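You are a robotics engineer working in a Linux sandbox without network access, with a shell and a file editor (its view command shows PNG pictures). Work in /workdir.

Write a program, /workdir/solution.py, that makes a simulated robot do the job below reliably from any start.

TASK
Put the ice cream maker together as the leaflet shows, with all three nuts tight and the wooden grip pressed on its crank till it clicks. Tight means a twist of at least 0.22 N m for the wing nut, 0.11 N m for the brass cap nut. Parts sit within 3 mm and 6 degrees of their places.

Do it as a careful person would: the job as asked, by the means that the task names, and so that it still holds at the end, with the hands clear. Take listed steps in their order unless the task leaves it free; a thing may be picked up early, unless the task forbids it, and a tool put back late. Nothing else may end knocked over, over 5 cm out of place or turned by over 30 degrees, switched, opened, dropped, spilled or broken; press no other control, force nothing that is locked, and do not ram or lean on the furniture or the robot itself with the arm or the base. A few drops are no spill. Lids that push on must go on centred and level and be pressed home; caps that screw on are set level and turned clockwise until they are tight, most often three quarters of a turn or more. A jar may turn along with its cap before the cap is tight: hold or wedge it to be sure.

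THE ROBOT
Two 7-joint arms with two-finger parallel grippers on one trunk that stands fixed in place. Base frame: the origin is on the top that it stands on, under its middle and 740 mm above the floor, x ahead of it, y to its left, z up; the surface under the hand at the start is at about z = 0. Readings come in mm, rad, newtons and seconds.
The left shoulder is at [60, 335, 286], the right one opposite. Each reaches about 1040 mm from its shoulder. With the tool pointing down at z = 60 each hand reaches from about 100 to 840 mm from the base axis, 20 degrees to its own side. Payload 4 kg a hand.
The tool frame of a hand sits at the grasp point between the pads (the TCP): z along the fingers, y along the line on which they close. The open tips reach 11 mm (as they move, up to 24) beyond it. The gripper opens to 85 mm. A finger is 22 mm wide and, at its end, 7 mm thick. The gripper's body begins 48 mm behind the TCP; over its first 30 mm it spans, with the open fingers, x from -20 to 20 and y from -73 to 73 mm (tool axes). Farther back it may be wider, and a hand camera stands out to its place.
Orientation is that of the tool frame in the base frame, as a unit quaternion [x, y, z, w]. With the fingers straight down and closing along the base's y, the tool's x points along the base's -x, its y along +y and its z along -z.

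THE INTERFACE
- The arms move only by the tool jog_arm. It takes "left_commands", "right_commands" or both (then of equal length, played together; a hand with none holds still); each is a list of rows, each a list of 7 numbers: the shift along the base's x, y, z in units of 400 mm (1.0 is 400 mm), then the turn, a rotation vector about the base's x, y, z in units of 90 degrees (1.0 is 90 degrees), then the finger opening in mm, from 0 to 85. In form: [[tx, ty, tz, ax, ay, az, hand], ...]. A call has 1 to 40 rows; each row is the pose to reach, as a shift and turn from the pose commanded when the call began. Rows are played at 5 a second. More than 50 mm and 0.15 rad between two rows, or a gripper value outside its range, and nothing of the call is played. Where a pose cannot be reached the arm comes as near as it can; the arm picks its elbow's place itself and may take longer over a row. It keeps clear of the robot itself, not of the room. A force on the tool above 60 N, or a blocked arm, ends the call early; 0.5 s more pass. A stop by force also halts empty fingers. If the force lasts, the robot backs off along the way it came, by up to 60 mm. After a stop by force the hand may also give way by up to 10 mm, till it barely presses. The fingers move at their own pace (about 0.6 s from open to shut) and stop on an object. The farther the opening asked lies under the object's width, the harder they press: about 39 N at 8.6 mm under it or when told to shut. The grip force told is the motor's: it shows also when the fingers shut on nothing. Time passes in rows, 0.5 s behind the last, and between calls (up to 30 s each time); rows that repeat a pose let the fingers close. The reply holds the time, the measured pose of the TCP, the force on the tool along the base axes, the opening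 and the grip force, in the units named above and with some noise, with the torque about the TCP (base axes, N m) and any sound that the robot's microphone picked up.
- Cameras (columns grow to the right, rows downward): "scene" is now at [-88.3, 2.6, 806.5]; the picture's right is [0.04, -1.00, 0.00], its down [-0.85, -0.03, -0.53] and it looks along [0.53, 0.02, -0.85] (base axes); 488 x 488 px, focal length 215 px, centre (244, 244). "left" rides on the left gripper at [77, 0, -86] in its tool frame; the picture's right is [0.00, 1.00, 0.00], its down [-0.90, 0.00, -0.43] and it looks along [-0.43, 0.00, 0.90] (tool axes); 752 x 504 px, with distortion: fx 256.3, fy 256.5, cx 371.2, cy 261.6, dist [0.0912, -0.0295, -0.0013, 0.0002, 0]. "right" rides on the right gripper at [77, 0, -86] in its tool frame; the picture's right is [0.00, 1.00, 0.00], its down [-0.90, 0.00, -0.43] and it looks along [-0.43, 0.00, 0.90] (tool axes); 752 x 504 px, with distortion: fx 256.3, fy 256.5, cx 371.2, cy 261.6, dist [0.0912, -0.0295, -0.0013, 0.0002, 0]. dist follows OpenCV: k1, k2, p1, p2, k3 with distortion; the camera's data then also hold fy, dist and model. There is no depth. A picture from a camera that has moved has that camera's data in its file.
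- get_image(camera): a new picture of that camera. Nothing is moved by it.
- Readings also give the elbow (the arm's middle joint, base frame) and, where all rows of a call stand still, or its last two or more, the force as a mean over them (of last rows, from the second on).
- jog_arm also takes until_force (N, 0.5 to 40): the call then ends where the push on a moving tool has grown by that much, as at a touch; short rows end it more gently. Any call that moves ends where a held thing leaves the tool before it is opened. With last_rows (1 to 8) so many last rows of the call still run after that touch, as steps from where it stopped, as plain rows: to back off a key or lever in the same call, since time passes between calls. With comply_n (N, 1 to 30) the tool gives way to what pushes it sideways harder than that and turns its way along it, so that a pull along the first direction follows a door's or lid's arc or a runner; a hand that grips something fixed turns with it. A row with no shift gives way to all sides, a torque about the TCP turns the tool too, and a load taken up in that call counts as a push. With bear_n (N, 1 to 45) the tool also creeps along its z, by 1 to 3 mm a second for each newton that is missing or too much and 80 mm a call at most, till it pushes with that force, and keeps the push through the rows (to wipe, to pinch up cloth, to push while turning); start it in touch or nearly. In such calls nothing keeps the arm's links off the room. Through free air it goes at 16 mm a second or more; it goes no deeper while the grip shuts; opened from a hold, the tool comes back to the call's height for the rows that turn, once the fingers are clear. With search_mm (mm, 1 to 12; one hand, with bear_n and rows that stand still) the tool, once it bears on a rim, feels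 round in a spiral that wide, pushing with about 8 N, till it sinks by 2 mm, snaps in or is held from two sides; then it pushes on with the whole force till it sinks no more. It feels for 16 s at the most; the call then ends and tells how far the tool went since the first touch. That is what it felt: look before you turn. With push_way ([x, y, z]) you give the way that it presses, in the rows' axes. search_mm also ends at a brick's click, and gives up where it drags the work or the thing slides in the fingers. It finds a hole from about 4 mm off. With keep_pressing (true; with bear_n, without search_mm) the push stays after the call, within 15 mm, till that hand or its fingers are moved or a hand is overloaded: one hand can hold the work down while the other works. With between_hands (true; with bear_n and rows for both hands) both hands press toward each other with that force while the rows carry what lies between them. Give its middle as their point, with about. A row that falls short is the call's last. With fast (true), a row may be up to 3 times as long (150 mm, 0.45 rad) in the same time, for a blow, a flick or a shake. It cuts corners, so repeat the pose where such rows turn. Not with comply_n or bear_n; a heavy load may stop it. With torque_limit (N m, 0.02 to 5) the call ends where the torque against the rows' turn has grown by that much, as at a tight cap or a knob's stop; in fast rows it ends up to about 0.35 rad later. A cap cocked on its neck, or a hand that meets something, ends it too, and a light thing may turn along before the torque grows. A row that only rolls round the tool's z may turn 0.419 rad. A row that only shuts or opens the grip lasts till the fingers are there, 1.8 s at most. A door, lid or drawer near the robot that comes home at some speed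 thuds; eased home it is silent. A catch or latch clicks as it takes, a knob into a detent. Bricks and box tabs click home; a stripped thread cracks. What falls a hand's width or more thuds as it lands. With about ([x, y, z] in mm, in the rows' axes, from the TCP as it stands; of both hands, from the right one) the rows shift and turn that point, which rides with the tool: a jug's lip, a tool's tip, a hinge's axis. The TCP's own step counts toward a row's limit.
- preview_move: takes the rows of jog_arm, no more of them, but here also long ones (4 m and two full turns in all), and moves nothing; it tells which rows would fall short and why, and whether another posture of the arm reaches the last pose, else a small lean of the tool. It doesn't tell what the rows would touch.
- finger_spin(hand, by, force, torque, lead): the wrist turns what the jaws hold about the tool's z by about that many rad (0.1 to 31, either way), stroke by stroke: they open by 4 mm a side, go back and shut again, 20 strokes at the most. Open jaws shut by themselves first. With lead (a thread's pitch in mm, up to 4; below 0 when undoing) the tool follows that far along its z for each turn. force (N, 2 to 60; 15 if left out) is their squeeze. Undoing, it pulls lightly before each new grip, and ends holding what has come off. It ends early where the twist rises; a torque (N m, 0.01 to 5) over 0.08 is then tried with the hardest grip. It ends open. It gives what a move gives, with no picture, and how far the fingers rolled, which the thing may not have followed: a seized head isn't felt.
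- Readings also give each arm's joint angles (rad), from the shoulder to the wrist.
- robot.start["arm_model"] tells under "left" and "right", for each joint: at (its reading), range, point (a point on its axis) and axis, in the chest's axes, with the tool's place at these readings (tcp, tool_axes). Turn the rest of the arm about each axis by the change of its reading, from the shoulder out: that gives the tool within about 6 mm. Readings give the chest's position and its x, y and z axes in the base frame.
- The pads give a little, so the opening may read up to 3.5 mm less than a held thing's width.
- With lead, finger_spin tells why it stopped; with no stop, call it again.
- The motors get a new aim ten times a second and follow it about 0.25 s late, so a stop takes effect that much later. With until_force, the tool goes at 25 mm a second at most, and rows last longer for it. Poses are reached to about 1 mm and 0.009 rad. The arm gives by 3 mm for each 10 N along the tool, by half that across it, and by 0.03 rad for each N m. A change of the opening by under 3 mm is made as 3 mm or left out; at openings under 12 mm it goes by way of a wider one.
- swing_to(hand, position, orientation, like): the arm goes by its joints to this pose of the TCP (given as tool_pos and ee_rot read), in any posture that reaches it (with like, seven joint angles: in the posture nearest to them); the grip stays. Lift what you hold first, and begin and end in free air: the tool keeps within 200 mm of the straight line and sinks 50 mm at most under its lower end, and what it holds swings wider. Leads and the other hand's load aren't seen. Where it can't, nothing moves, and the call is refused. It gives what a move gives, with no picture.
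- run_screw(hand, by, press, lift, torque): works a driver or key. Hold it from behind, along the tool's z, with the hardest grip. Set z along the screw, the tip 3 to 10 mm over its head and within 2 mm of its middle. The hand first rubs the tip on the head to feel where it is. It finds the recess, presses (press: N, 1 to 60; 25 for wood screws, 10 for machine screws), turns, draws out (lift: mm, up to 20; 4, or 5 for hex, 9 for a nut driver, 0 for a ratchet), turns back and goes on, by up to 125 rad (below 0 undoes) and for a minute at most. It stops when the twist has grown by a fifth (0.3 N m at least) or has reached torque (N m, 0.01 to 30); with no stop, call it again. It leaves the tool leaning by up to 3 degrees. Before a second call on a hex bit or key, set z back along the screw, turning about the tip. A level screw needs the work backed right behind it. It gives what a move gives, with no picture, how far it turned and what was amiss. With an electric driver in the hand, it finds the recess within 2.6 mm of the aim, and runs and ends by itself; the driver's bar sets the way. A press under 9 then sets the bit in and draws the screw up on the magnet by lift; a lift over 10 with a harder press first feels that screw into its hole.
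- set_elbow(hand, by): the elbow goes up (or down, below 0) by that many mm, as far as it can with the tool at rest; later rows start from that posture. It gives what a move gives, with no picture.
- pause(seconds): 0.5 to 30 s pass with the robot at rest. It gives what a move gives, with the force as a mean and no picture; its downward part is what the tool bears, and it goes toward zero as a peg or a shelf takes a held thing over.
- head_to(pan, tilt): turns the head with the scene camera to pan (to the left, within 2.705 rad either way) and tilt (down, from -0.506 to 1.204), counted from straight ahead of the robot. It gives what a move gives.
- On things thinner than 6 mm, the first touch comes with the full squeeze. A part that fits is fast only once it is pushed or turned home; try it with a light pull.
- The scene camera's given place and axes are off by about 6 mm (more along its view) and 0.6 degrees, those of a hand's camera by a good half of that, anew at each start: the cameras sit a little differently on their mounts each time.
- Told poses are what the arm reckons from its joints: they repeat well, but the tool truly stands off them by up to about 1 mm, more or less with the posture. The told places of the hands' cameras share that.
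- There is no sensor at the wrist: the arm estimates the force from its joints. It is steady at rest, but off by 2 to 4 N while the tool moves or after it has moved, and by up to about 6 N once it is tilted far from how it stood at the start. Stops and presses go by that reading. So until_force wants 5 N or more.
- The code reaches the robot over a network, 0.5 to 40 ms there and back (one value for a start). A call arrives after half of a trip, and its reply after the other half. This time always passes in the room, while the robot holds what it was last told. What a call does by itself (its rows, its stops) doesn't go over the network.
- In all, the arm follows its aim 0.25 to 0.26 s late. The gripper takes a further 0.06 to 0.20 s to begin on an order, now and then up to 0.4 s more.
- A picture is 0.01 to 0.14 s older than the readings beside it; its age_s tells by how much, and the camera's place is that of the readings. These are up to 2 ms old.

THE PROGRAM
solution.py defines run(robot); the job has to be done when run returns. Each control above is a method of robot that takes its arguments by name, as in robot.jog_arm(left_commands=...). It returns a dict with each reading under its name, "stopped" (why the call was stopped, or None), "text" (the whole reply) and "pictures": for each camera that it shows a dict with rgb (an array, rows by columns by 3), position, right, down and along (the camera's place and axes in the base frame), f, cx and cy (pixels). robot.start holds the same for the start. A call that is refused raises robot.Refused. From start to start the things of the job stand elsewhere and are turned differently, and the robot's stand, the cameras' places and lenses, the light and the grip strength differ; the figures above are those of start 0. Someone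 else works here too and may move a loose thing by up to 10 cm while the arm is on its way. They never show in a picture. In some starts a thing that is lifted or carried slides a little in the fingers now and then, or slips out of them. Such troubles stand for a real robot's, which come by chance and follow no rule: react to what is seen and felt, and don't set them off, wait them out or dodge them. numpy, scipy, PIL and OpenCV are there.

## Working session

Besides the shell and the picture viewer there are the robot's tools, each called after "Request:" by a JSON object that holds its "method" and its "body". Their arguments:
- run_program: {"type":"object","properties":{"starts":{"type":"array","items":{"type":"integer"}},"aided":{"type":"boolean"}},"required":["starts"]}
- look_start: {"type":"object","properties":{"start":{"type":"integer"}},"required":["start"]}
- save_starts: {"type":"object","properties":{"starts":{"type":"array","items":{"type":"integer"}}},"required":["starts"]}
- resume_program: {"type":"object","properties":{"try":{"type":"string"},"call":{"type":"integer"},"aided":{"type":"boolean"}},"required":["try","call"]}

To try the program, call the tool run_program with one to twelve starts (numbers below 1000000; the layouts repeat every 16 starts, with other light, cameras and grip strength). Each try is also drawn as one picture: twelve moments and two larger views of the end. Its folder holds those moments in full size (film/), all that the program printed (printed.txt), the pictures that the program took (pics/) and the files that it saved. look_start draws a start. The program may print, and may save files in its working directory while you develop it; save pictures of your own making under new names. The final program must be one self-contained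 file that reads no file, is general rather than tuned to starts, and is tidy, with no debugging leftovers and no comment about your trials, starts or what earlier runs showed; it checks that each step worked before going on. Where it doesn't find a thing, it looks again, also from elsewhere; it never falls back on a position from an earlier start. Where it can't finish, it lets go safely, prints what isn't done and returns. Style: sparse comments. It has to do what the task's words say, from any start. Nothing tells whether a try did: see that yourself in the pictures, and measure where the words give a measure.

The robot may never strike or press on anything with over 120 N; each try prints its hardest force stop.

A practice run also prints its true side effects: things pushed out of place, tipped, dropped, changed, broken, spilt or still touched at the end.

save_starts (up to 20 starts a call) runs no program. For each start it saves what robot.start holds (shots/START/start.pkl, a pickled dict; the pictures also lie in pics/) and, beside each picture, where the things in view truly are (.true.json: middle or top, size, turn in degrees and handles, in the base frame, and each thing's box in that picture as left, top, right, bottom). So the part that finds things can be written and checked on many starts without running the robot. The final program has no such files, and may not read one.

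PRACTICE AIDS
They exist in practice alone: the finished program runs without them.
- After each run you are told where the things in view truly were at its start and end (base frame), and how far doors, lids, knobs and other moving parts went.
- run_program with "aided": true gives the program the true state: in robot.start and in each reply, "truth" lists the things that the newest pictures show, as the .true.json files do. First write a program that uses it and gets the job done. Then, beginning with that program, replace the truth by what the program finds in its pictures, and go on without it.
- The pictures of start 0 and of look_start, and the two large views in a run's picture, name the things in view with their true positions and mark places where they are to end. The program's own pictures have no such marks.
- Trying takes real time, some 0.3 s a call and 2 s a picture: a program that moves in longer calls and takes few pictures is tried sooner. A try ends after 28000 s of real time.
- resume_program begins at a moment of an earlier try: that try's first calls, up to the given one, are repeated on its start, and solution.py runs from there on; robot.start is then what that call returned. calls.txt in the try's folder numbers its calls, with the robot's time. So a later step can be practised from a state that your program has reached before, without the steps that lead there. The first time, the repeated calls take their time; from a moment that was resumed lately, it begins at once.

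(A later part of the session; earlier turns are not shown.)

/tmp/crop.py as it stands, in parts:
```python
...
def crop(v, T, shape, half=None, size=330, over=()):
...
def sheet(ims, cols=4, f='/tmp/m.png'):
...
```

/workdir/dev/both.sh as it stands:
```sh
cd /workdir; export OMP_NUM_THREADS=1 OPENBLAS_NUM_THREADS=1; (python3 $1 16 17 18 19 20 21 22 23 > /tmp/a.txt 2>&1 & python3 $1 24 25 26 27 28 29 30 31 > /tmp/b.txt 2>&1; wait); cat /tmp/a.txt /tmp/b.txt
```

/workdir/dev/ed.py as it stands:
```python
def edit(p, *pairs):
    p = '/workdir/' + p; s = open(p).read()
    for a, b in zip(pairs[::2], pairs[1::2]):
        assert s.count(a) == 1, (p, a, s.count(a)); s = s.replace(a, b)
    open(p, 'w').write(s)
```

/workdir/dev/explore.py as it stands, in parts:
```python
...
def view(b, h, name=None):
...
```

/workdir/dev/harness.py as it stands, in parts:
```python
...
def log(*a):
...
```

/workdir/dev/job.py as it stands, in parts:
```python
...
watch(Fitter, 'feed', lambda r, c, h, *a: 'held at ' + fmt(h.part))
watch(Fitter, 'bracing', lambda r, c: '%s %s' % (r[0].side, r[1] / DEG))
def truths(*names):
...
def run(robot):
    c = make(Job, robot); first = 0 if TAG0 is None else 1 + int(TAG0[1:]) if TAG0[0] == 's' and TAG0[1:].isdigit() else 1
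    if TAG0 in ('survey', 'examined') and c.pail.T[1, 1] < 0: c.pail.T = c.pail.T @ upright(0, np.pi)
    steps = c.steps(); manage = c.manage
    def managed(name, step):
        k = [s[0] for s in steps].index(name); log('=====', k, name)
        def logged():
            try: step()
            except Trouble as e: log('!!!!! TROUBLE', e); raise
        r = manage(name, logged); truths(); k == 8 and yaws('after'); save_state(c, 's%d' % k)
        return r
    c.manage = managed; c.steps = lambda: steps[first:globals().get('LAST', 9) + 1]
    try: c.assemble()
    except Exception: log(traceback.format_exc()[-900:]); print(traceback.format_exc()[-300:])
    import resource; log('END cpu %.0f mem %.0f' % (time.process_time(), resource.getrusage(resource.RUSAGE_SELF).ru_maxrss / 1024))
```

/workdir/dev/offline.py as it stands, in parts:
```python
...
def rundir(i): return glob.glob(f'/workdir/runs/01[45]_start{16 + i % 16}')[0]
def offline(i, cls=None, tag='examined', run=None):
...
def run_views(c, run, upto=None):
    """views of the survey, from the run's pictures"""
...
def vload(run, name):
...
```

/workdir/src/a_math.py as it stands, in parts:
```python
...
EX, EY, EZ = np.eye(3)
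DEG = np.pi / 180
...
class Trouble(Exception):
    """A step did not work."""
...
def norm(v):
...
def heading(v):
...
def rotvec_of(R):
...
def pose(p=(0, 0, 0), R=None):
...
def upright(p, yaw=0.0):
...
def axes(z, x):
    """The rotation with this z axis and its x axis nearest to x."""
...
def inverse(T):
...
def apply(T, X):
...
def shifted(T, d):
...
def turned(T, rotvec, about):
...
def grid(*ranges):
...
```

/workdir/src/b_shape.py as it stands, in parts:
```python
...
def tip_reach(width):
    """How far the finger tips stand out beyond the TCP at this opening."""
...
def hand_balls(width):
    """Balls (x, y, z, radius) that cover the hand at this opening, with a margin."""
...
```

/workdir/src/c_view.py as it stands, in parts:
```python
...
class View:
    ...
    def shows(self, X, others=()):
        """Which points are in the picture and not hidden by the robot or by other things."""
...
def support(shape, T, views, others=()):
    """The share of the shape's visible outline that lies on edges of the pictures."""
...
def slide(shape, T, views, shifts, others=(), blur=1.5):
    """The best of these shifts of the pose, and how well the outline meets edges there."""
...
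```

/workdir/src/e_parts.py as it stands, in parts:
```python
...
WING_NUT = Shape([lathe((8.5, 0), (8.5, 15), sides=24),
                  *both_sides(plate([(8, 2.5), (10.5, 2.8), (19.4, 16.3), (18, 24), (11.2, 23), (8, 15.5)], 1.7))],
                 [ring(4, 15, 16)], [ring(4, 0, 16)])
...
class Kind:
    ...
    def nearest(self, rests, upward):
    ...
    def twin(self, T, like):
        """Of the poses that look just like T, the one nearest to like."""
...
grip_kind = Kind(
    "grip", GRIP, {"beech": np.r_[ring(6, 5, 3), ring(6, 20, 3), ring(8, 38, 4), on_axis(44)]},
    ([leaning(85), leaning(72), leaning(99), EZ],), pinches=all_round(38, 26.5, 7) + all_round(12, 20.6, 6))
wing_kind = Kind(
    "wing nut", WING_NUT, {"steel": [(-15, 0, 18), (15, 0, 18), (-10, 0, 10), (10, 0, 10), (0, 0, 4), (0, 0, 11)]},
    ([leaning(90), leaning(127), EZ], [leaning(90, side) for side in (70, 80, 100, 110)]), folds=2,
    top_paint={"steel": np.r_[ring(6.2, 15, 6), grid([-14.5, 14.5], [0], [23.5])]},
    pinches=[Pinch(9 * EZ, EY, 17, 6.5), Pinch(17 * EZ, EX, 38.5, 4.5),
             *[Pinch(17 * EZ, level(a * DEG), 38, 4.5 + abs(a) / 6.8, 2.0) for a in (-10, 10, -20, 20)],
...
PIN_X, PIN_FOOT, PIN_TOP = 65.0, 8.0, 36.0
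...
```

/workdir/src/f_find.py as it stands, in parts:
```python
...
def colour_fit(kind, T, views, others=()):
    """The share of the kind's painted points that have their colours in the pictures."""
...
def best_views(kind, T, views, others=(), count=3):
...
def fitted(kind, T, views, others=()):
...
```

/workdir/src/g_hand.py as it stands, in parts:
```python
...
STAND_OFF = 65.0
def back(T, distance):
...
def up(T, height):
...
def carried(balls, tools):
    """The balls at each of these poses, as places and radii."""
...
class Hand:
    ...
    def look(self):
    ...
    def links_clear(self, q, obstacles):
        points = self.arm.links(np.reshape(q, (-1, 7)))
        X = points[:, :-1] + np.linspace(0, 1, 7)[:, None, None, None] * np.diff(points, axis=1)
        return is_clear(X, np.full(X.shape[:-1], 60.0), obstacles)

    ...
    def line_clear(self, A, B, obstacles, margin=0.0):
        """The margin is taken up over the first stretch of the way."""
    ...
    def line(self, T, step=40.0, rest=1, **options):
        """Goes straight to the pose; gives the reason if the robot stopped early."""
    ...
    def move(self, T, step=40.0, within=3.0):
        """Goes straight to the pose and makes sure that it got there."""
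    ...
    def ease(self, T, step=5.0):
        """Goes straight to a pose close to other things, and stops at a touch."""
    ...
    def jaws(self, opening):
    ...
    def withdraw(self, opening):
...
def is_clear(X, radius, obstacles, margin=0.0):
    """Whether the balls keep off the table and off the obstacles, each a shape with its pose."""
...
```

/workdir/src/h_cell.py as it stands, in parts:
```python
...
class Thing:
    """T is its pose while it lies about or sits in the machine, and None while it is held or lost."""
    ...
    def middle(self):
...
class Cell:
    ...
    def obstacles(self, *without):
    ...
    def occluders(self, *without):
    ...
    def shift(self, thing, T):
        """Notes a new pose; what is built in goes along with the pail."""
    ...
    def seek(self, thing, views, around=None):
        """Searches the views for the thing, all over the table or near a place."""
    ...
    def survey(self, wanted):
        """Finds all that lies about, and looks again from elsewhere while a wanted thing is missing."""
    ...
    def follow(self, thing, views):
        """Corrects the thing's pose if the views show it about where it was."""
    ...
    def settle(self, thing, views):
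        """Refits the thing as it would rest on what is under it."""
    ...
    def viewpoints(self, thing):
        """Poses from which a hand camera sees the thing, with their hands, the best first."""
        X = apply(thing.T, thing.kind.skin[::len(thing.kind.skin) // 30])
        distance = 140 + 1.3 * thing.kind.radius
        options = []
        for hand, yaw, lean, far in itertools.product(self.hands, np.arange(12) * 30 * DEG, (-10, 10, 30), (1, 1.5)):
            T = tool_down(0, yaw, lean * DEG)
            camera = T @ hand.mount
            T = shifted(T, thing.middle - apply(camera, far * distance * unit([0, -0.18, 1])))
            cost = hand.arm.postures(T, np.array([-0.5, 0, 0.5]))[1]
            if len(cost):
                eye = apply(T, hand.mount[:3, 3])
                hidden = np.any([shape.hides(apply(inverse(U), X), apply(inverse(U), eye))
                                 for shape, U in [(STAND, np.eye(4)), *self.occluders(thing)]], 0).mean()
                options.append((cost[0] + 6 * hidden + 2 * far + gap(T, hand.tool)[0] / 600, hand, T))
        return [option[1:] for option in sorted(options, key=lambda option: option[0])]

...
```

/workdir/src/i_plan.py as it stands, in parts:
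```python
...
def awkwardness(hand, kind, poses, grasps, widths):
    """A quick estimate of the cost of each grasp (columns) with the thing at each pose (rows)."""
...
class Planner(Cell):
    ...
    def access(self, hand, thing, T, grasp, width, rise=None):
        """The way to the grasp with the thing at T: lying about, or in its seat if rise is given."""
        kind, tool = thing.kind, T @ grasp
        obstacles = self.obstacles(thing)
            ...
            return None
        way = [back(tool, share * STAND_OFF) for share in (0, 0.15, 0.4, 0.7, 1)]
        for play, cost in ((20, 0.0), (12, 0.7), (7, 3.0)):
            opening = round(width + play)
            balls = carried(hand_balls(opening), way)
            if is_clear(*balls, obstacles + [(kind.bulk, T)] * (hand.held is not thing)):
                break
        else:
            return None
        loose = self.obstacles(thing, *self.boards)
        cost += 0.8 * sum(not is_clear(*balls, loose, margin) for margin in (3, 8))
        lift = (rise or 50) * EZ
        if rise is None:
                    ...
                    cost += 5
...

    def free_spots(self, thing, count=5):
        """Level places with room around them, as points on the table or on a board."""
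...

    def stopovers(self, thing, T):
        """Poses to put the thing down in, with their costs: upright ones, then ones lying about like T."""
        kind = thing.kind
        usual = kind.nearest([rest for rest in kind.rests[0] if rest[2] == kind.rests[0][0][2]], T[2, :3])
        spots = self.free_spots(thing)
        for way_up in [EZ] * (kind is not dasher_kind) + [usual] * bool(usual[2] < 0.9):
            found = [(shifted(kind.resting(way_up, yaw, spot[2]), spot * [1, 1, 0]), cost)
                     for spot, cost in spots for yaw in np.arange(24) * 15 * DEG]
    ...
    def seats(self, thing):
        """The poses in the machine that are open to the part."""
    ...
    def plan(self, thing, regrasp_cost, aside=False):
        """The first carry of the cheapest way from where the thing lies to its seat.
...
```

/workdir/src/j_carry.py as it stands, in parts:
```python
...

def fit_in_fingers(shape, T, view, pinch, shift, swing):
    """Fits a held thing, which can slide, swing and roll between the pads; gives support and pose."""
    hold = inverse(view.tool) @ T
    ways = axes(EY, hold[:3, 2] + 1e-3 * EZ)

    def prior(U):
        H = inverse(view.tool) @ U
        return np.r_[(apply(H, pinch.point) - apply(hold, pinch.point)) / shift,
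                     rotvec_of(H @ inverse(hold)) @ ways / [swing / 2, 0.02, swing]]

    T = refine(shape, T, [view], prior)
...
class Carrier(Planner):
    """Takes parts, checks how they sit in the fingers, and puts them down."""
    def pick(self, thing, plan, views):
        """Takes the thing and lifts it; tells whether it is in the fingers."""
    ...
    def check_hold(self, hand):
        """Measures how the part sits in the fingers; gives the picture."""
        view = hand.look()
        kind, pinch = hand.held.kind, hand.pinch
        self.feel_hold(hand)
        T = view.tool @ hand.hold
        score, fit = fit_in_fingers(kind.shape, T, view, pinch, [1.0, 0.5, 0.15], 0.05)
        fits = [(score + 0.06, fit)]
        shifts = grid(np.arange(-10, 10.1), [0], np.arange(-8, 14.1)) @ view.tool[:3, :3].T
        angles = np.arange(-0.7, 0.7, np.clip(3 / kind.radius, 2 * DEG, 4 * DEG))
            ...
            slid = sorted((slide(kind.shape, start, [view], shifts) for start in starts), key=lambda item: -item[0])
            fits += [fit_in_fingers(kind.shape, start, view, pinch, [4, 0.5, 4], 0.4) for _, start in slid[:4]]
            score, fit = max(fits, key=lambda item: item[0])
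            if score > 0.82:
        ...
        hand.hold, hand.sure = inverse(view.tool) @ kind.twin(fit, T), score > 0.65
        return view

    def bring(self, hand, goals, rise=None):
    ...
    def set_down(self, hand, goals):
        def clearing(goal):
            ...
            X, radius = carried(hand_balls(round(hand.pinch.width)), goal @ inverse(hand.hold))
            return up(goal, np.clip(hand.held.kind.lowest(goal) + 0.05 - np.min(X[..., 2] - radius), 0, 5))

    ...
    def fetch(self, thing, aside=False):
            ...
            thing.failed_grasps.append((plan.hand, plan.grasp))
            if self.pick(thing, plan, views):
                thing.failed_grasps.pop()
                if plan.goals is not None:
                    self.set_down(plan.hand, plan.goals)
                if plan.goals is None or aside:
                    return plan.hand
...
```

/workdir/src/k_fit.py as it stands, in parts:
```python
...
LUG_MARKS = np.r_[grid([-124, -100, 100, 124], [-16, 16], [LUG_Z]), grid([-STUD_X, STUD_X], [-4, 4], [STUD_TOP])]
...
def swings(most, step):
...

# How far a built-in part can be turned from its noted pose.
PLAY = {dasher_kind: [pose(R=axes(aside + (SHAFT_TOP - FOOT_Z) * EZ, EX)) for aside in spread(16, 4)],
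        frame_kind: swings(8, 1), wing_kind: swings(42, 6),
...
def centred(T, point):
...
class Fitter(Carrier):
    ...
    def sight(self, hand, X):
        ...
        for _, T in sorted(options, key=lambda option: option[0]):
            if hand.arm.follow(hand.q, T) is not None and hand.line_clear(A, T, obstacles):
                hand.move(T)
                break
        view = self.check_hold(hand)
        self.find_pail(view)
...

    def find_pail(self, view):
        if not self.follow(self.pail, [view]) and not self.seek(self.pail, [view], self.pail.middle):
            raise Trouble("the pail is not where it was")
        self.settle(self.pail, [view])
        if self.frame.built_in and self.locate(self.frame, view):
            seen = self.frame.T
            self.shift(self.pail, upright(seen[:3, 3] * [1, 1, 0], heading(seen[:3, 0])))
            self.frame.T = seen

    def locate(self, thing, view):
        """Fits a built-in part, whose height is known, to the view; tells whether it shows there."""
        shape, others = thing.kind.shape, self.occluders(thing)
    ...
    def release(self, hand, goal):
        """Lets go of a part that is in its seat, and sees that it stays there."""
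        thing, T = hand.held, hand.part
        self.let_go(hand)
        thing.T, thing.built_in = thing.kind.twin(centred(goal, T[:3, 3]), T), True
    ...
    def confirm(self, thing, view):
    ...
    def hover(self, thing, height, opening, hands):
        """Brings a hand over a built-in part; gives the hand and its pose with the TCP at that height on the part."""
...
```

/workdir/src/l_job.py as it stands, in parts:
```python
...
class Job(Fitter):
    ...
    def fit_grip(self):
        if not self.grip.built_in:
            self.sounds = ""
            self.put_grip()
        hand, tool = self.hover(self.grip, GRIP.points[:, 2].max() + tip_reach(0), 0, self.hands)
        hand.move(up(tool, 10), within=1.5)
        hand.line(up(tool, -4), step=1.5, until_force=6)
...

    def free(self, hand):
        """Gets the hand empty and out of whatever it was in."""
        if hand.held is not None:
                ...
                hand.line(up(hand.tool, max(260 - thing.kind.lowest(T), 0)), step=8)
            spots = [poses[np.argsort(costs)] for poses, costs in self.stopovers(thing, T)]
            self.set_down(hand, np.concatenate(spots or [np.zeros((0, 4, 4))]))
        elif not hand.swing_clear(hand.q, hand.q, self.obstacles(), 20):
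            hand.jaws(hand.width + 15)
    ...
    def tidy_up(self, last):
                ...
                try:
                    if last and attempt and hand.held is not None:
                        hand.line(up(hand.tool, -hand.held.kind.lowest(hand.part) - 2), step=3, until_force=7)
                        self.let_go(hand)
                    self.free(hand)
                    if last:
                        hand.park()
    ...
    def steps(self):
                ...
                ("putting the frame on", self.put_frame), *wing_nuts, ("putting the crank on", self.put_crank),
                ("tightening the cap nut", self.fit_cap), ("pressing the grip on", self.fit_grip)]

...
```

```bash
cd /workdir && cat > /tmp/e1.py <<'EOF'
exec(open('dev/ed.py').read())
edit('src/g_hand.py', 'np.full(X.shape[:-1], 60.0)', 'np.full(X.shape[:-1], 68.0)')
edit('src/k_fit.py', '''            if hand.arm.follow(hand.q, T) is not None and hand.line_clear(A, T, obstacles):
                hand.move(T)
                break
''', '''            q = hand.arm.follow(hand.q, T)
            if q is not None and hand.line_clear(A, T, obstacles) and hand.links_clear(q, obstacles):
                hand.line(T)
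                break
''', '''    def find_pail(self, view):
        if not self.follow(self.pail, [view]) and not self.seek(self.pail, [view], self.pail.middle):
            raise Trouble("the pail is not where it was")
        self.settle(self.pail, [view])
''', '''    def find_pail(self, view):
        before = self.pail.T
        if not self.follow(self.pail, [view]) and not self.seek(self.pail, [view], self.pail.middle):
            raise Trouble("the pail is not where it was")
        self.settle(self.pail, [view])
        # Only the lugs tell the pail's heading.
        if view.shows(apply(self.pail.T, LUG_MARKS), self.occluders(self.pail)).mean() < 0.25:
            self.shift(self.pail, pose(self.pail.T[:3, 3], before))
        elif not self.frame.built_in:
            self.locate(self.pail, view)
''', '''PLAY = {dasher_kind:''', '''PLAY = {pail_kind: swings(8, 1),
        dasher_kind:''', '''# How far a built-in part can be turned from its noted pose.''', '''# How far a part of the machine can be turned from its noted pose.''')
edit('src/j_carry.py', '''def fit_in_fingers(shape, T, view, pinch, shift, swing):
    """Fits a held thing, which can slide, swing and roll between the pads; gives support and pose."""
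    hold = inverse(view.tool) @ T
    ways = axes(EY, hold[:3, 2] + 1e-3 * EZ)

    def prior(U):
        H = inverse(view.tool) @ U
        return np.r_[(apply(H, pinch.point) - apply(hold, pinch.point)) / shift,
                     rotvec_of(H @ inverse(hold)) @ ways / [swing / 2, 0.02, swing]]
''', '''def fit_in_fingers(shape, T, view, pinch, place, variance, swing):
    """Fits a held thing, which can slide, swing and roll between the pads; gives support and pose.

    The pinch is expected at place in the tool frame, with that variance.
    """
    hold = inverse(view.tool) @ T
    ways, scale = axes(EY, hold[:3, 2] + 1e-3 * EZ), np.linalg.inv(np.linalg.cholesky(variance))

    def prior(U):
        H = inverse(view.tool) @ U
        return np.r_[scale @ (apply(H, pinch.point) - place),
                     rotvec_of(H @ inverse(hold)) @ ways / [swing / 2, 0.02, swing]]
''', '''        T = view.tool @ hand.hold
        score, fit = fit_in_fingers(kind.shape, T, view, pinch, [1.0, 0.5, 0.15], 0.05)
        fits = [(score + 0.06, fit)]
''', '''        T, place = view.tool @ hand.hold, apply(hand.hold, pinch.point)
        firm, downward = np.diag([1.0, 0.25, 0.02]), view.tool[2, :3] * [1, 0, 1]
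        score, fit = fit_in_fingers(kind.shape, T, view, pinch, place, firm, min(kind.radius / 1000, 0.05))
        fits = [(score + 0.06, fit)] * bool(norm(apply(fit, pinch.point) - apply(T, pinch.point)) < 1.4)
        # A shift along the line of sight hardly shows, but things slide downward or out of the fingers.
        sliding = firm / 3 + 16 * (np.outer(downward, downward) + np.outer(EZ, EZ))
''', '''            fits += [fit_in_fingers(kind.shape, start, view, pinch, [4, 0.5, 4], 0.4) for _, start in slid[:4]]
''', '''            for _, start in slid[:4]:
                there = apply(inverse(view.tool) @ start, pinch.point)
                fits.append(fit_in_fingers(kind.shape, start, view, pinch, there, np.diag([16, 0.25, 16]), 0.4))
                score, fit = fit_in_fingers(kind.shape, fits[-1][1], view, pinch, place, sliding, 0.02)
                fits.append((score + 0.03, fit))
''', '''np.min(X[..., 2] - radius), 0, 5))''', '''np.min(X[..., 2] - radius), 0, 15))''',
'''            if self.pick(thing, plan, views):
                thing.failed_grasps.pop()
                if plan.goals is not None:
                    self.set_down(plan.hand, plan.goals)
''', '''            if self.pick(thing, plan, views):
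                if plan.goals is not None:
                    self.set_down(plan.hand, plan.goals)
                    thing.failed_grasps.pop()
''')
edit('src/i_plan.py', '''        for play, cost in ((20, 0.0), (12, 0.7), (7, 3.0)):
            opening = round(width + play)
            balls = carried(hand_balls(opening), way)
            if is_clear(*balls, obstacles + [(kind.bulk, T)] * (hand.held is not thing)):
                break
        else:
            return None
        loose = self.obstacles(thing, *self.boards)
        cost += 0.8 * sum(not is_clear(*balls, loose, margin) for margin in (3, 8))
''', '''        loose, cost = self.obstacles(thing, *self.boards), np.inf
        for play, handicap in ((20, 0.0), (12, 0.7), (7, 3.0)):
            balls = carried(hand_balls(round(width + play)), way)
            if handicap < cost and is_clear(*balls, obstacles + [(kind.bulk, T)] * (hand.held is not thing)):
                for margin, price in ((2, 1.6), (7, 0.6)):
                    sunk = [(board.kind.shape, up(board.T, -margin)) for board in self.boards if board.T is not None]
                    handicap += price * (not is_clear(*balls, loose + sunk, margin))
                if handicap < cost:
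                    cost, opening = handicap, round(width + play)
        if np.isinf(cost):
            return None
''', '''    def stopovers(self, thing, T):
        """Poses to put the thing down in, with their costs: upright ones, then ones lying about like T."""
        kind = thing.kind
        usual = kind.nearest([rest for rest in kind.rests[0] if rest[2] == kind.rests[0][0][2]], T[2, :3])
        spots = self.free_spots(thing)
        for way_up in [EZ] * (kind is not dasher_kind) + [usual] * bool(usual[2] < 0.9):
''', '''    def stopovers(self, thing, T, more=()):
        """Poses to put the thing down in, with their costs: upright ones, then ones lying about like T."""
        kind = thing.kind
        ways_up = [EZ] * (kind is not dasher_kind)
        lying = [rest for rest in sum(kind.rests, []) if abs(rest[2]) < 0.1]
        if lying and (T[2, 2] < 0.9 or abs(kind.rests[0][0][2]) < 0.1):
            ways_up.append(kind.nearest(lying, T[2, :3]))
        spots = self.free_spots(thing)
        for way_up in [*ways_up, *more]:
''')
edit('src/l_job.py', '''            spots = [poses[np.argsort(costs)] for poses, costs in self.stopovers(thing, T)]
            self.set_down(hand, np.concatenate(spots or [np.zeros((0, 4, 4))]))
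''', '''            spots = [poses[np.argsort(costs)] for poses, costs in self.stopovers(thing, T, hanging)]
            self.set_down(hand, np.concatenate(spots or [np.zeros((0, 4, 4))]))
''', '''    def free(self, hand):
        """Gets the hand empty and out of whatever it was in."""''', '''    def aim_crank(self):
        """Turns the crank by its grip till it points to the pail's label."""
        pinch = grip_kind.pinches[0]
        for _ in range(4):
            hand, tool = self.hover(self.grip, pinch.point[2] - pinch.depth + tip_reach(pinch.width), 46, self.hands)
            self.find_pail(view := hand.look())
            self.confirm(self.grip, view)
            miss = (self.seats(self.grip)[0] - self.grip.T)[:3, 3] * [1, 1, 0]
            if norm(miss) < PIN_X * 2.5 * DEG:
                return
            tool = centred(tool, self.grip.middle)
            hand.move(up(tool, 28), within=1.5)
            hand.ease(tool, step=3)
            hand.jaws(0)
            hand.line(shifted(tool, miss), step=2, rest=2, until_force=12)
            self.grip.T = centred(self.grip.T, hand.tool[:3, 3])
            self.crank.T = self.seats(self.crank)[0]
            hand.withdraw(46)
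        raise Trouble("the crank does not stay where it is turned")

    def free(self, hand, anyhow=False):
        """Gets the hand empty and out of whatever it was in."""''', '''            thing, T = hand.held, hand.part
''', '''            thing, T, hanging = hand.held, hand.part, [-hand.hold[2, :3]] * anyhow
''', '''                    if last and attempt and hand.held is not None:''', '''                    if last and attempt == 2 and hand.held is not None:''',
'''                    self.free(hand)
''', '''                    self.free(hand, anyhow=attempt > 0)
''', '''("tightening the cap nut", self.fit_cap), ("pressing the grip on", self.fit_grip)]''',
'''("tightening the cap nut", self.fit_cap), ("pressing the grip on", self.fit_grip),
                ("turning the crank to the label", self.aim_crank)]''')
edit('src/h_cell.py', '''        for hand, yaw, lean, far in itertools.product(self.hands, np.arange(12) * 30 * DEG, (-10, 10, 30), (1, 1.5)):''',
'''        empty = [hand for hand in self.hands if hand.held is None]
        for hand, yaw, lean, far in itertools.product(empty, np.arange(12) * 30 * DEG, (-10, 10, 30), (1, 1.5)):''')
EOF
python3 /tmp/e1.py; sed -i "s/globals().get('LAST', 9)/globals().get('LAST', 10)/" dev/job.py; sed -i "s/^watch(Fitter, 'bracing'/watch(Job, 'free')\n&/" dev/job.py; cat dev/tplan.py; python3 -c "import sys; print(sys.version)"
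```

```text
exec(open('/workdir/dev/offline.py').read())
def lean_of(G): return between(G[:3, 2], -EZ) / DEG
only = os.environ.get('ONLY', '')
for i in map(int, sys.argv[1:]):
    c = offline(i, Job); out = []
    for t, T in zip(c.things, pickle.load(open('/workdir/dev/settled%d.pkl' % (i > 23), 'rb'))[i]): t.T = T
    if c.pail.T[1, 1] < 0: c.pail.T = c.pail.T @ upright(0, np.pi)
    for t in (c.can, c.dasher, c.lid, c.frame, *c.wing_nuts, c.crank, c.cap, c.grip):
        t0 = time.time(); txt = ''
        try:
            for n in range(5 if only in t.kind.name else 0):
                p = c.plan(t, 3 + n / 2); A = t.T @ p.grasp
                txt += '%s%.0f/%.0f@%.0f(%.1f)' % (p.hand.side[0], lean_of(A), abs(np.arcsin(A[2, 1])) / DEG, p.pinch.point[2], p.cost)
                if p.goals is None: txt += ' final lean %.0f' % lean_of(p.grasp); break
                t.T = p.goals[0]; txt += '>%s%.0f ' % ('S' if t.T[2, 2] > .9 else 'L', lean_of(t.T @ p.grasp))
        except Trouble as e: txt += ' FAIL'
        if txt: out.append('%s %s%s' % (t.kind.name[:2], txt, ' %.0fs' % (time.time() - t0) if time.time() - t0 > 15 else ''))
        t.T = c.seats(t)[0]; t.built_in = True
    print(i % 16, '|'.join(out), flush=True)
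3.13.15 (main, Aug  5 2026, 12:25:43) [GCC 15.3.0]
```

```bash
cd /workdir && cat > /tmp/e1.py <<'EOF'
exec(open('dev/ed.py').read())
edit('src/l_job.py', '''        pinch = grip_kind.pinches[0]
        for _ in range(4):
''', '''        if not self.grip.built_in:
            self.fit_grip()
        pinch = grip_kind.pinches[0]
        for _ in range(4):
''', '''            self.find_pail(view := hand.look())
''', '''            view = hand.look()
            self.find_pail(view)
''')
EOF
python3 /tmp/e1.py; cat > dev/thold.py <<'EOF'
exec(open('/workdir/dev/offline.py').read())
import re
KINDS={k.name:k for k in (can_kind,dasher_kind,lid_kind,frame_kind,wing_kind,crank_kind,cap_kind,grip_kind)}
class H: pass
for run in sys.argv[1:]:
    prev=None; out=[]
    for line in open(f'/workdir/runs/{run}/log.txt'):
        m=re.match(r'\s*(\d+) +\d+s plan (.*) -> .*pinch \[(.*?)\] w(\d+)',line)
        if m: kind=KINDS[m[2]]; pt=np.array(m[3].split(),float); pinch=min(kind.pinches,key=lambda p:norm(p.point-pt)+abs(p.width-float(m[4]))); prev=None; n=0; continue
        m=re.match(r'\s*(\d+) +\d+s check_hold -> ',line)
        if not m: continue
        v,Ts=vload(run,'v%03d_hold'%int(m[1])); hold=inverse(v.tool)@Ts[0]; n+=1
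        if n==2:
            h=H(); h.look=lambda:v; h.held=Thing(kind); h.pinch=pinch; h.hold=prev; c=H(); c.feel_hold=lambda h:None
            t=time.time(); Carrier.check_hold(c,h); f=lambda G:'%s/%.2f'%(apply(G,pinch.point)[[0,2]].round(1).tolist(),G[0,2])
            d=norm(apply(h.hold,pinch.point)-apply(hold,pinch.point)); e=norm(apply(prev,pinch.point)-apply(hold,pinch.point))
            out.append('%s %s was %s old %s new %s %.0fs'%(m[1],kind.name,f(prev),f(hold),f(h.hold),time.time()-t) if d>0.4 or e>1 else '.')
        prev=hold
    print(run,'\n  '.join(o for o in out if o!='.'),'same:',out.count('.'),flush=True)
EOF
export OMP_NUM_THREADS=1 OPENBLAS_NUM_THREADS=1; (python3 dev/thold.py 056_start104 056_start108 044_start20 > /tmp/a.txt 2>&1 & python3 dev/thold.py 056_start101 056_start102 056_start107 044_start25 044_start31 > /tmp/b.txt 2>&1; wait); cat /tmp/a.txt /tmp/b.txt
```

```text
056_start104 60 can was [0.9, 13.0]/0.13 old [0.4, 16.4]/0.10 new [0.4, 16.4]/0.10 1s
  485 wing nut was [-7.1, 18.1]/-0.70 old [-7.3, 18.1]/-0.74 new [-7.9, 19.1]/-0.67 0s
  740 cap nut was [0.4, 18.6]/0.06 old [2.6, 18.7]/0.07 new [1.0, 22.0]/0.22 0s same: 13
056_start108 103 dasher was [1.2, 12.2]/-0.86 old [0.8, 15.6]/-0.82 new [1.2, 15.1]/-0.81 2s
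  192 frame was [1.0, 14.2]/0.05 old [0.3, 18.3]/0.01 new [0.3, 18.3]/0.01 1s
  464 wing nut was [-5.8, 19.1]/-0.72 old [-1.8, 15.4]/-0.62 new [-1.8, 15.4]/-0.62 1s
  515 wing nut was [-0.3, 18.5]/0.01 old [1.7, 18.5]/0.01 new [0.3, 20.8]/0.00 0s
  666 wing nut was [-0.1, 18.1]/0.00 old [1.0, 18.1]/0.00 new [1.0, 18.1]/0.00 0s same: 8
044_start20 63 can was [-0.2, 12.8]/0.00 old [-0.3, 19.8]/0.00 new [-0.0, 19.9]/0.00 1s
  304 frame was [-0.5, 15.2]/0.15 old [-0.5, 15.2]/0.17 new [-2.1, 19.5]/0.11 1s
  494 wing nut was [-8.3, 19.3]/-0.71 old [-8.8, 19.3]/-0.67 new [-8.6, 18.9]/-0.65 0s same: 8
056_start101 95 dasher was [-1.4, 12.0]/-0.88 old [-2.6, 17.0]/-0.89 new [-2.6, 16.9]/-0.89 2s
  390 wing nut was [-5.8, 17.7]/-0.71 old [-6.2, 17.7]/-0.68 new [-5.9, 17.1]/-0.64 0s same: 12
056_start102 202 lid was [0.4, 17.0]/0.03 old [0.4, 16.9]/0.03 new [0.6, 15.4]/0.00 1s
  354 wing nut was [-6.7, 18.5]/-0.70 old [-6.8, 18.4]/-0.70 new [-7.1, 18.9]/-0.67 0s
  493 wing nut was [-3.9, 22.3]/-0.00 old [-4.1, 22.3]/0.00 new [-4.4, 22.7]/0.08 0s
  665 crank was [-0.3, 19.6]/0.02 old [-0.1, 19.5]/0.02 new [0.7, 18.4]/0.03 1s same: 11
056_start107 97 dasher was [1.2, 12.3]/-0.86 old [1.4, 12.4]/-0.86 new [0.7, 14.9]/-0.87 2s same: 3
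044_start25 399 wing nut was [-7.0, 18.1]/-0.71 old [-7.0, 18.1]/-0.69 new [-7.3, 18.6]/-0.67 0s
  588 cap nut was [-0.1, 18.6]/0.03 old [-0.2, 18.5]/0.03 new [0.2, 18.9]/0.06 0s
  703 grip was [0.4, 17.7]/-0.01 old [0.4, 17.7]/-0.01 new [0.6, 17.3]/-0.01 0s same: 10
044_start31 105 dasher was [-0.3, 13.5]/0.96 old [0.1, 13.5]/0.97 new [-0.7, 16.8]/0.95 1s
  371 wing nut was [0.7, 18.5]/0.02 old [-0.5, 20.3]/-0.02 new [0.7, 18.5]/-0.02 0s
  657 cap nut was [-0.1, 18.4]/0.02 old [-0.2, 18.3]/0.03 new [0.3, 18.4]/0.03 0s same: 12
```

```bash
cd /workdir && python3 - <<'EOF'
import re
s=open('src/j_carry.py').read()
a=s.index('        T, place = view.tool @ hand.hold'); b=s.index('        return view\n',a)
s=s[:a]+'''        T, place = view.tool @ hand.hold, apply(hand.hold, pinch.point)
        firm, steady = np.diag([1.0, 0.25, 0.02]), min(kind.radius / 1000, 0.05)
        shifts = grid(np.arange(-10, 10.1), [0], np.arange(-8, 14.1)) @ view.tool[:3, :3].T
        angles = np.arange(-0.7, 0.7, np.clip(3 / kind.radius, 2 * DEG, 4 * DEG))
        fits = []
        for roll in (0, 0.15, -0.15, 0.3, -0.3) if kind.folds else (0,):
            starts = [turned(T @ upright(0, roll), angle * view.tool[:3, 1], apply(T, pinch.point)) for angle in angles]
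            slid = sorted((slide(kind.shape, start, [view], shifts) for start in starts), key=lambda item: -item[0])
            for _, start in slid[:4]:
                there = apply(inverse(view.tool) @ start, pinch.point)
                fits.append(fit_in_fingers(kind.shape, start, view, pinch, there, np.diag([16, 0.25, 16]), 0.4))
            score, free = max(fits, key=lambda item: item[0])
            if score > 0.82:
                break
        # A shift along the line of sight hardly shows: likeliest is none, then a slide down or out of the fingers.
        downward = view.tool[2, :3] * [1, 0, 1]
        sliding = firm / 3 + 16 * (np.outer(downward, downward) + np.outer(EZ, EZ))
        unturned = shifted(T, apply(free, pinch.point) - apply(T, pinch.point))
        for start, variance, bonus in ((T, firm, 0.09), (unturned, sliding, 0.05), (free, sliding, 0.02)):
            score, fit = fit_in_fingers(kind.shape, start, view, pinch, place, variance, steady)
            if start is not T or norm(apply(fit, pinch.point) - apply(T, pinch.point)) < 1.4:
                fits.append((score + bonus, fit))
        score, fit = max(fits, key=lambda item: item[0])
        hand.hold, hand.sure = inverse(view.tool) @ kind.twin(fit, T), score > 0.67
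'''+s[b:]
open('src/j_carry.py','w').write(s)
EOF
export OMP_NUM_THREADS=1 OPENBLAS_NUM_THREADS=1; (python3 dev/thold.py 056_start104 056_start108 044_start20 > /tmp/a.txt 2>&1 & python3 dev/thold.py 056_start101 056_start102 056_start107 044_start25 044_start31 > /tmp/b.txt 2>&1; wait); cat /tmp/a.txt /tmp/b.txt
```

```text
056_start104 60 can was [0.9, 13.0]/0.13 old [0.4, 16.4]/0.10 new [0.4, 16.4]/0.10 1s
  485 wing nut was [-7.1, 18.1]/-0.70 old [-7.3, 18.1]/-0.74 new [-7.9, 19.3]/-0.70 0s
  740 cap nut was [0.4, 18.6]/0.06 old [2.6, 18.7]/0.07 new [0.3, 22.5]/0.06 0s same: 13
056_start108 103 dasher was [1.2, 12.2]/-0.86 old [0.8, 15.6]/-0.82 new [1.1, 15.2]/-0.81 2s
  192 frame was [1.0, 14.2]/0.05 old [0.3, 18.3]/0.01 new [0.4, 18.1]/0.01 1s
  464 wing nut was [-5.8, 19.1]/-0.72 old [-1.8, 15.4]/-0.62 new [-1.8, 15.4]/-0.62 1s
  515 wing nut was [-0.3, 18.5]/0.01 old [1.7, 18.5]/0.01 new [-0.2, 21.3]/0.01 0s
  666 wing nut was [-0.1, 18.1]/0.00 old [1.0, 18.1]/0.00 new [1.0, 18.1]/0.00 0s same: 8
044_start20 63 can was [-0.2, 12.8]/0.00 old [-0.3, 19.8]/0.00 new [-0.1, 19.9]/0.00 1s
  304 frame was [-0.5, 15.2]/0.15 old [-0.5, 15.2]/0.17 new [-2.1, 19.4]/0.12 1s same: 9
056_start101 95 dasher was [-1.4, 12.0]/-0.88 old [-2.6, 17.0]/-0.89 new [-2.6, 16.9]/-0.89 2s
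  390 wing nut was [-5.8, 17.7]/-0.71 old [-6.2, 17.7]/-0.68 new [-5.8, 17.0]/-0.70 0s same: 12
056_start102  same: 15
056_start107  same: 4
044_start25 588 cap nut was [-0.1, 18.6]/0.03 old [-0.2, 18.5]/0.03 new [0.4, 18.6]/0.03 0s same: 12
044_start31 371 wing nut was [0.7, 18.5]/0.02 old [-0.5, 20.3]/-0.02 new [0.7, 18.5]/0.02 0s
  657 cap nut was [-0.1, 18.4]/0.02 old [-0.2, 18.3]/0.03 new [0.3, 18.4]/0.03 0s same: 13
```

```bash
cd /workdir && cat > /tmp/d.py <<'EOF'
exec(open('/workdir/dev/crop.py').read())
i=27
c = offline(i, Job, 'survey'); true = pickle.load(open('/workdir/dev/settled1.pkl', 'rb'))[i]
views, scene = run_views(c, rundir(i))
for t in c.things: t.T = None
c.overview = lambda k: (views, scene); c.table = None; c.survey([])
ims=[]
for t,U in zip(c.wing_nuts,true[-2:]): print(t.middle, t.T[:3,2], apply(U,WING_NUT.middle), U[:3,2])
for T in (c.wing_nuts[1].T,*true[-2:]):
    o=c.occluders(*c.wing_nuts); vs=best_views(wing_kind,T,views,o); print(fitted(wing_kind,T,vs,o)[0],support(WING_NUT,T,vs,o),colour_fit(wing_kind,T,vs,o))
    ims+=[crop(v,T,WING_NUT,half=30,size=200,over=[(WING_NUT,T)]) for v in (vs*3)[:3]]
sheet(ims,3)
EOF
python3 /tmp/d.py
```

```text
[483.57  27.08  10.34] [-0.5   0.87  0.01] [483.27  27.5    8.55] [-0.49  0.87  0.  ]
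[ 525.86 -147.37   10.59] [-0.78  0.06 -0.63] [483.72  27.2    8.52] [-0.51  0.86 -0.  ]
0.5043040531664629 0.7865649782800311 0.41594843485870875
0.602238190120192 0.7720552761438949 0.6689698235555128
0.6490449740437992 0.7580701739074605 0.6636432602324269
```

View /tmp/m.png

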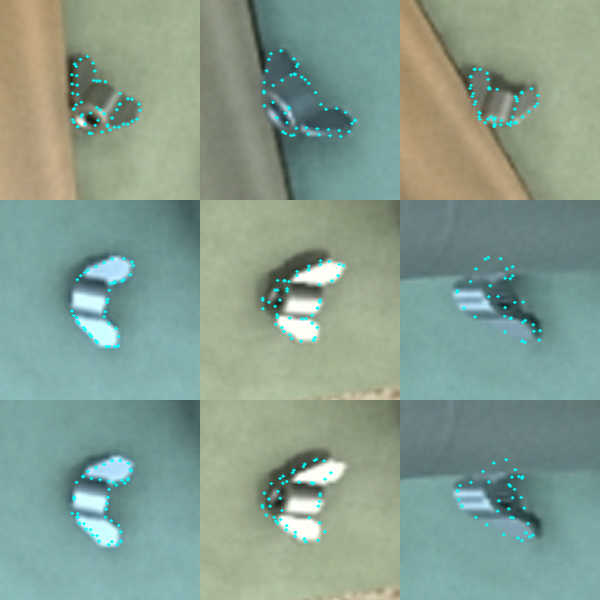

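```bash
cd /workdir && cat >> /tmp/d.py <<'EOF'
c.settle(c.wing_nuts[1],best_views(wing_kind,c.wing_nuts[1].T,views)); print(c.wing_nuts[1].T)
d=pickle.load(open('/workdir/dev/settled1.pkl','rb')); d[27][-1]=c.wing_nuts[1].T; pickle.dump(d,open('/workdir/dev/settled1.pkl','wb'))
EOF
python3 /tmp/d.py | tail -4; time sh dev/both.sh dev/tplan.py | sed 's/ final lean /F/g'
```

```text
[[  -0.05   -0.6    -0.8   534.8 ]
 [  -1.      0.03    0.04 -147.86]
 [   0.      0.8    -0.6    23.85]
 [   0.      0.      0.      1.  ]]
0 ca r0/0@135(0.1)F0|da l30/0@167(4.9)F60|li r0/0@19(0.6)F0|fr r6/0@13(0.1)F6|wi r24/2@8(12.9)>L20 r60/0@17(8.0)>S30 r0/0@9(0.0)F0|wi r0/0@17(9.5)>L0 r30/0@17(6.1)>S60 r0/0@9(0.2)F0|cr r0/0@7(0.6)F0|ca l0/0@10(0.0)F0|gr l13/1@38(6.2)>S72 r0/0@38(0.1)F0
1 ca r0/0@135(0.1)F0|da r33/15@167(5.1)F60|li r8/0@19(0.7)F8|fr r6/0@13(0.7)F6|wi r45/0@17(5.5)>S45 r0/0@9(0.1)F0|wi r30/0@17(8.6)>S60 r0/0@9(0.1)F0|cr r0/0@7(0.7)F0|ca r0/0@10(0.1)F0|gr l29/0@38(4.7)>S45 r0/0@38(0.0)F0
2 ca r8/1@135(0.1)F0|da l46/33@167(8.4)F60|li r0/0@19(0.6)F0|fr r6/0@13(0.2)F6|wi l30/0@17(5.9)>S60 r0/0@9(0.2)F0|wi l30/0@17(6.9)>S60 r0/0@9(0.4)F0|cr r0/0@7(0.7)F0|ca l0/0@10(0.0)F0|gr r1/1@38(9.0)>L1 r40/1@38(5.8)>S45 r0/0@38(0.2)F0
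3 ca r8/0@135(0.2)F8|da r34/15@167(5.3)F60|li r8/0@19(0.8)F8|fr r0/0@13(0.3)F6|wi r5/3@8(9.8)>L0 r30/0@17(6.2)>S60 r0/0@9(0.1)F0|wi l0/0@17(10.1)>L37 r45/0@17(5.7)>S45 r0/0@9(0.2)F0|cr r0/0@7(0.8)F0|ca l0/0@10(0.1)F0|gr r25/2@38(5.5)>S60 r0/0@38(0.0)F0
4 ca r0/0@135(0.3)F0|da r36/10@167(6.0)F60|li r8/0@19(0.8)F8|fr r5/1@13(0.2)F6|wi l45/0@17(5.5)>S45 r0/0@9(0.0)F0|wi r45/0@17(6.1)>S45 r0/0@9(1.0)F0|cr r0/0@7(0.7)F0|ca r0/0@10(0.1)F0|gr l40/1@38(4.7)>S45 r0/0@38(0.2)F0
5 ca r0/0@135(0.1)F0|da l37/16@167(6.4)F60|li r0/0@19(0.6)F0|fr r21/0@13(0.5)F15|wi r15/0@17(9.5)>L15 r45/0@17(5.9)>S45 r0/0@9(0.1)F0|wi r47/1@17(5.8)>S45 r0/0@9(0.1)F0|cr r0/0@7(0.7)F0|ca l0/0@10(0.0)F0|gr l40/1@38(6.2)>S45 r0/0@38(0.0)F0
6 ca r0/0@135(0.1)F0|da r30/30@136(14.7)>L30 l33/15@167(3.9)F60|li r0/0@19(0.6)F0|fr r6/0@13(0.2)F6|wi r20/0@8(12.9)>L20 r60/0@17(8.3)>S30 r0/0@9(0.1)F0|wi r30/0@17(10.6)>L30 l45/0@17(6.3)>S45 r0/0@9(0.1)F0|cr r0/0@7(0.7)F0|ca r0/0@10(0.5)F0|gr r40/2@38(5.3)>S45 r0/0@38(0.2)F0
7 ca r0/0@135(0.1)F0|da l31/1@136(8.1)>L30 l30/0@167(4.2)F60|li r0/0@19(0.6)F0|fr r6/0@13(0.1)F6|wi l0/0@8(10.3)>L0 r30/0@17(6.4)>S60 r0/0@9(0.1)F0|wi r0/0@17(9.1)>L0 r45/0@17(5.9)>S45 r0/0@9(0.0)F0|cr r0/0@7(0.8)F0|ca r0/0@10(0.4)F0|gr l25/0@38(5.2)>S60 r0/0@38(0.2)F0
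8 ca r1/0@135(0.1)F8|da r16/9@136(7.9)>L15 l30/0@167(3.5)F60|li r0/0@19(0.6)F0|fr r15/0@13(0.5)F15|wi l44/2@17(5.6)>S45 r0/0@9(0.1)F0|wi r15/0@17(9.7)>L15 r45/0@17(6.2)>S45 r0/0@9(0.1)F0|cr r0/0@7(0.7)F0|ca l0/0@10(0.0)F0|gr r10/3@12(10.3)>L10 r40/3@38(5.9)>S45 r0/0@38(0.2)F0
9 ca r1/1@135(0.1)F8|da r29/29@167(19.5)>L33 r30/0@167(3.9)F60|li r0/0@19(0.6)F0|fr r6/0@13(0.2)F6|wi r30/0@17(6.5)>S60 r0/0@9(0.1)F0|wi r45/0@17(8.6)>S45 r0/0@9(0.1)F0|cr r0/0@7(1.1)F0|ca l0/0@10(0.0)F0|gr r26/1@38(4.8)>S45 r0/0@38(0.0)F0
10 ca l7/0@135(0.1)F0|da r30/0@167(3.9)F60|li r8/0@19(0.8)F8|fr r6/0@13(0.2)F6|wi r0/0@17(9.2)>L0 r30/0@17(6.1)>S60 r0/0@9(0.2)F0|wi r30/0@17(5.9)>S60 l0/0@9(0.1)F0|cr r0/0@7(0.7)F0|ca l0/0@10(0.1)F0|gr r6/1@12(8.3)>L20 l40/1@38(5.3)>S45 r0/0@38(0.0)F0
11 ca l6/0@135(0.1)F0|da l30/0@167(3.4)F60|li r8/0@19(0.8)F8|fr r9/7@13(0.4)F0|wi r30/0@17(5.8)>S60 r0/0@9(0.2)F0|wi r0/0@17(10.0)>L37 r45/0@17(6.1)>S45 r0/0@9(0.2)F0|cr r0/0@7(0.7)F0|ca r0/0@10(2.5)F0|gr r1/1@38(8.1)>L1 r40/1@38(5.3)>S45 r0/0@38(0.0)F0
12 ca r0/0@135(0.1)F0|da l41/18@167(6.6)F60|li r0/0@19(0.7)F0|fr r0/0@13(0.0)F0|wi r45/0@17(7.6)>S45 r0/0@9(0.1)F0|wi l45/0@17(5.6)>S45 r0/0@9(0.2)F0|cr r0/0@7(0.6)F0|ca r0/0@10(0.0)F0|gr r13/1@38(6.1)>S72 r0/0@38(0.1)F0
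13 ca r0/0@135(0.0)F0|da l36/4@167(3.3)F60|li r0/0@19(0.6)F0|fr r6/0@13(0.2)F6|wi r45/0@17(5.4)>S45 r0/0@9(0.1)F0|wi  FAIL|cr r0/0@7(0.6)F0|ca r15/0@10(3.6)>S15 r0/0@10(0.1)F0|gr l40/2@38(5.0)>S45 r0/0@38(0.1)F0
14 ca r0/0@135(0.2)F0|da l45/35@167(7.2)F60|li r0/0@19(0.6)F0|fr r6/0@13(0.8)F6|wi r45/0@17(5.9)>S45 r0/0@9(0.1)F0|wi r15/0@8(10.4)>L15 l45/0@17(6.2)>S45 r0/0@9(0.1)F0|cr r0/0@7(0.8)F0|ca r0/0@10(0.1)F0|gr l25/1@38(5.6)>S60 r0/0@38(0.2)F0
15 ca l8/1@135(0.1)F0|da l33/30@136(16.0)>L33 l30/0@167(3.1)F60|li r0/0@19(0.6)F0|fr r15/0@13(0.4)F15|wi r10/0@8(12.1)>L10 r60/0@17(8.1)>S30 r0/0@9(0.0)F0|wi l60/0@17(8.2)>S30 r0/0@9(0.1)F0|cr r0/0@7(1.2)F0|ca r0/0@10(0.0)F0|gr r25/3@38(5.5)>S60 r0/0@38(0.2)F0
real	1m18.943s
user	2m29.876s
sys	0m3.310s
```

```bash
cd /workdir && cat > /tmp/d.py <<'EOF'
exec(open('/workdir/dev/crop.py').read())
i=29
c = offline(i, Job)
for t, T in zip(c.things, pickle.load(open('/workdir/dev/settled1.pkl', 'rb'))[i]): t.T = T
print([(t.kind.name,t.middle.round().tolist()) for t in c.things])
for t in (c.can,c.dasher,c.lid,c.frame,c.wing_nuts[0]): t.T=c.seats(t)[0]; t.built_in=True
nut=c.wing_nuts[1]; print(nut.T)
G,P=wing_kind.grasps; w=np.array([p.width for p in P])
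for h in c.hands:
  e=awkwardness(h,wing_kind,nut.T[None],G,w)[0]; n=np.zeros(4,int)
  for k in np.flatnonzero(np.isfinite(e)):
    tool=nut.T@G[k]; a=c.access(h,nut,nut.T,G[k],w[k]); ob=c.obstacles(nut)
    way=[back(tool,s*STAND_OFF) for s in (0,.15,.4,.7,1)]
    n+=[1,is_clear(*carried(hand_balls(round(w[k])),tool),ob),any(is_clear(*carried(hand_balls(round(w[k]+p)),way),ob+[(wing_kind.bulk,nut.T)]) for p in (20,12,7)),a is not None]
  print(h.side,n)
views, scene = run_views(c, rundir(i))
vs=best_views(wing_kind,nut.T,views); sheet([crop(v,nut.T,WING_NUT,half=70,size=300,over=[(WING_NUT,nut.T)]) for v in vs],3)
EOF
python3 /tmp/d.py
```

```text
[('pail', [382.0, -99.0, 104.0]), ('leaflet', [401.0, -454.0, 133.0]), ('can', [247.0, 57.0, 81.0]), ('lid', [576.0, -215.0, 21.0]), ('frame', [727.0, -262.0, 29.0]), ('board', [279.0, 180.0, 9.0]), ('board', [669.0, -198.0, 9.0]), ('crank', [665.0, -146.0, 26.0]), ('dasher', [241.0, 417.0, 33.0]), ('cap nut', [428.0, 62.0, 10.0]), ('grip', [642.0, -3.0, 12.0]), ('wing nut', [543.0, 94.0, 9.0]), ('wing nut', [623.0, -62.0, 9.0])]
[[ -0.61  -0.48  -0.63 630.43]
 [ -0.79   0.37   0.49 -67.34]
 [  0.     0.8   -0.6   15.85]
 [  0.     0.     0.     1.  ]]
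left [10  2  0  0]
right [10  2  0  0]
```

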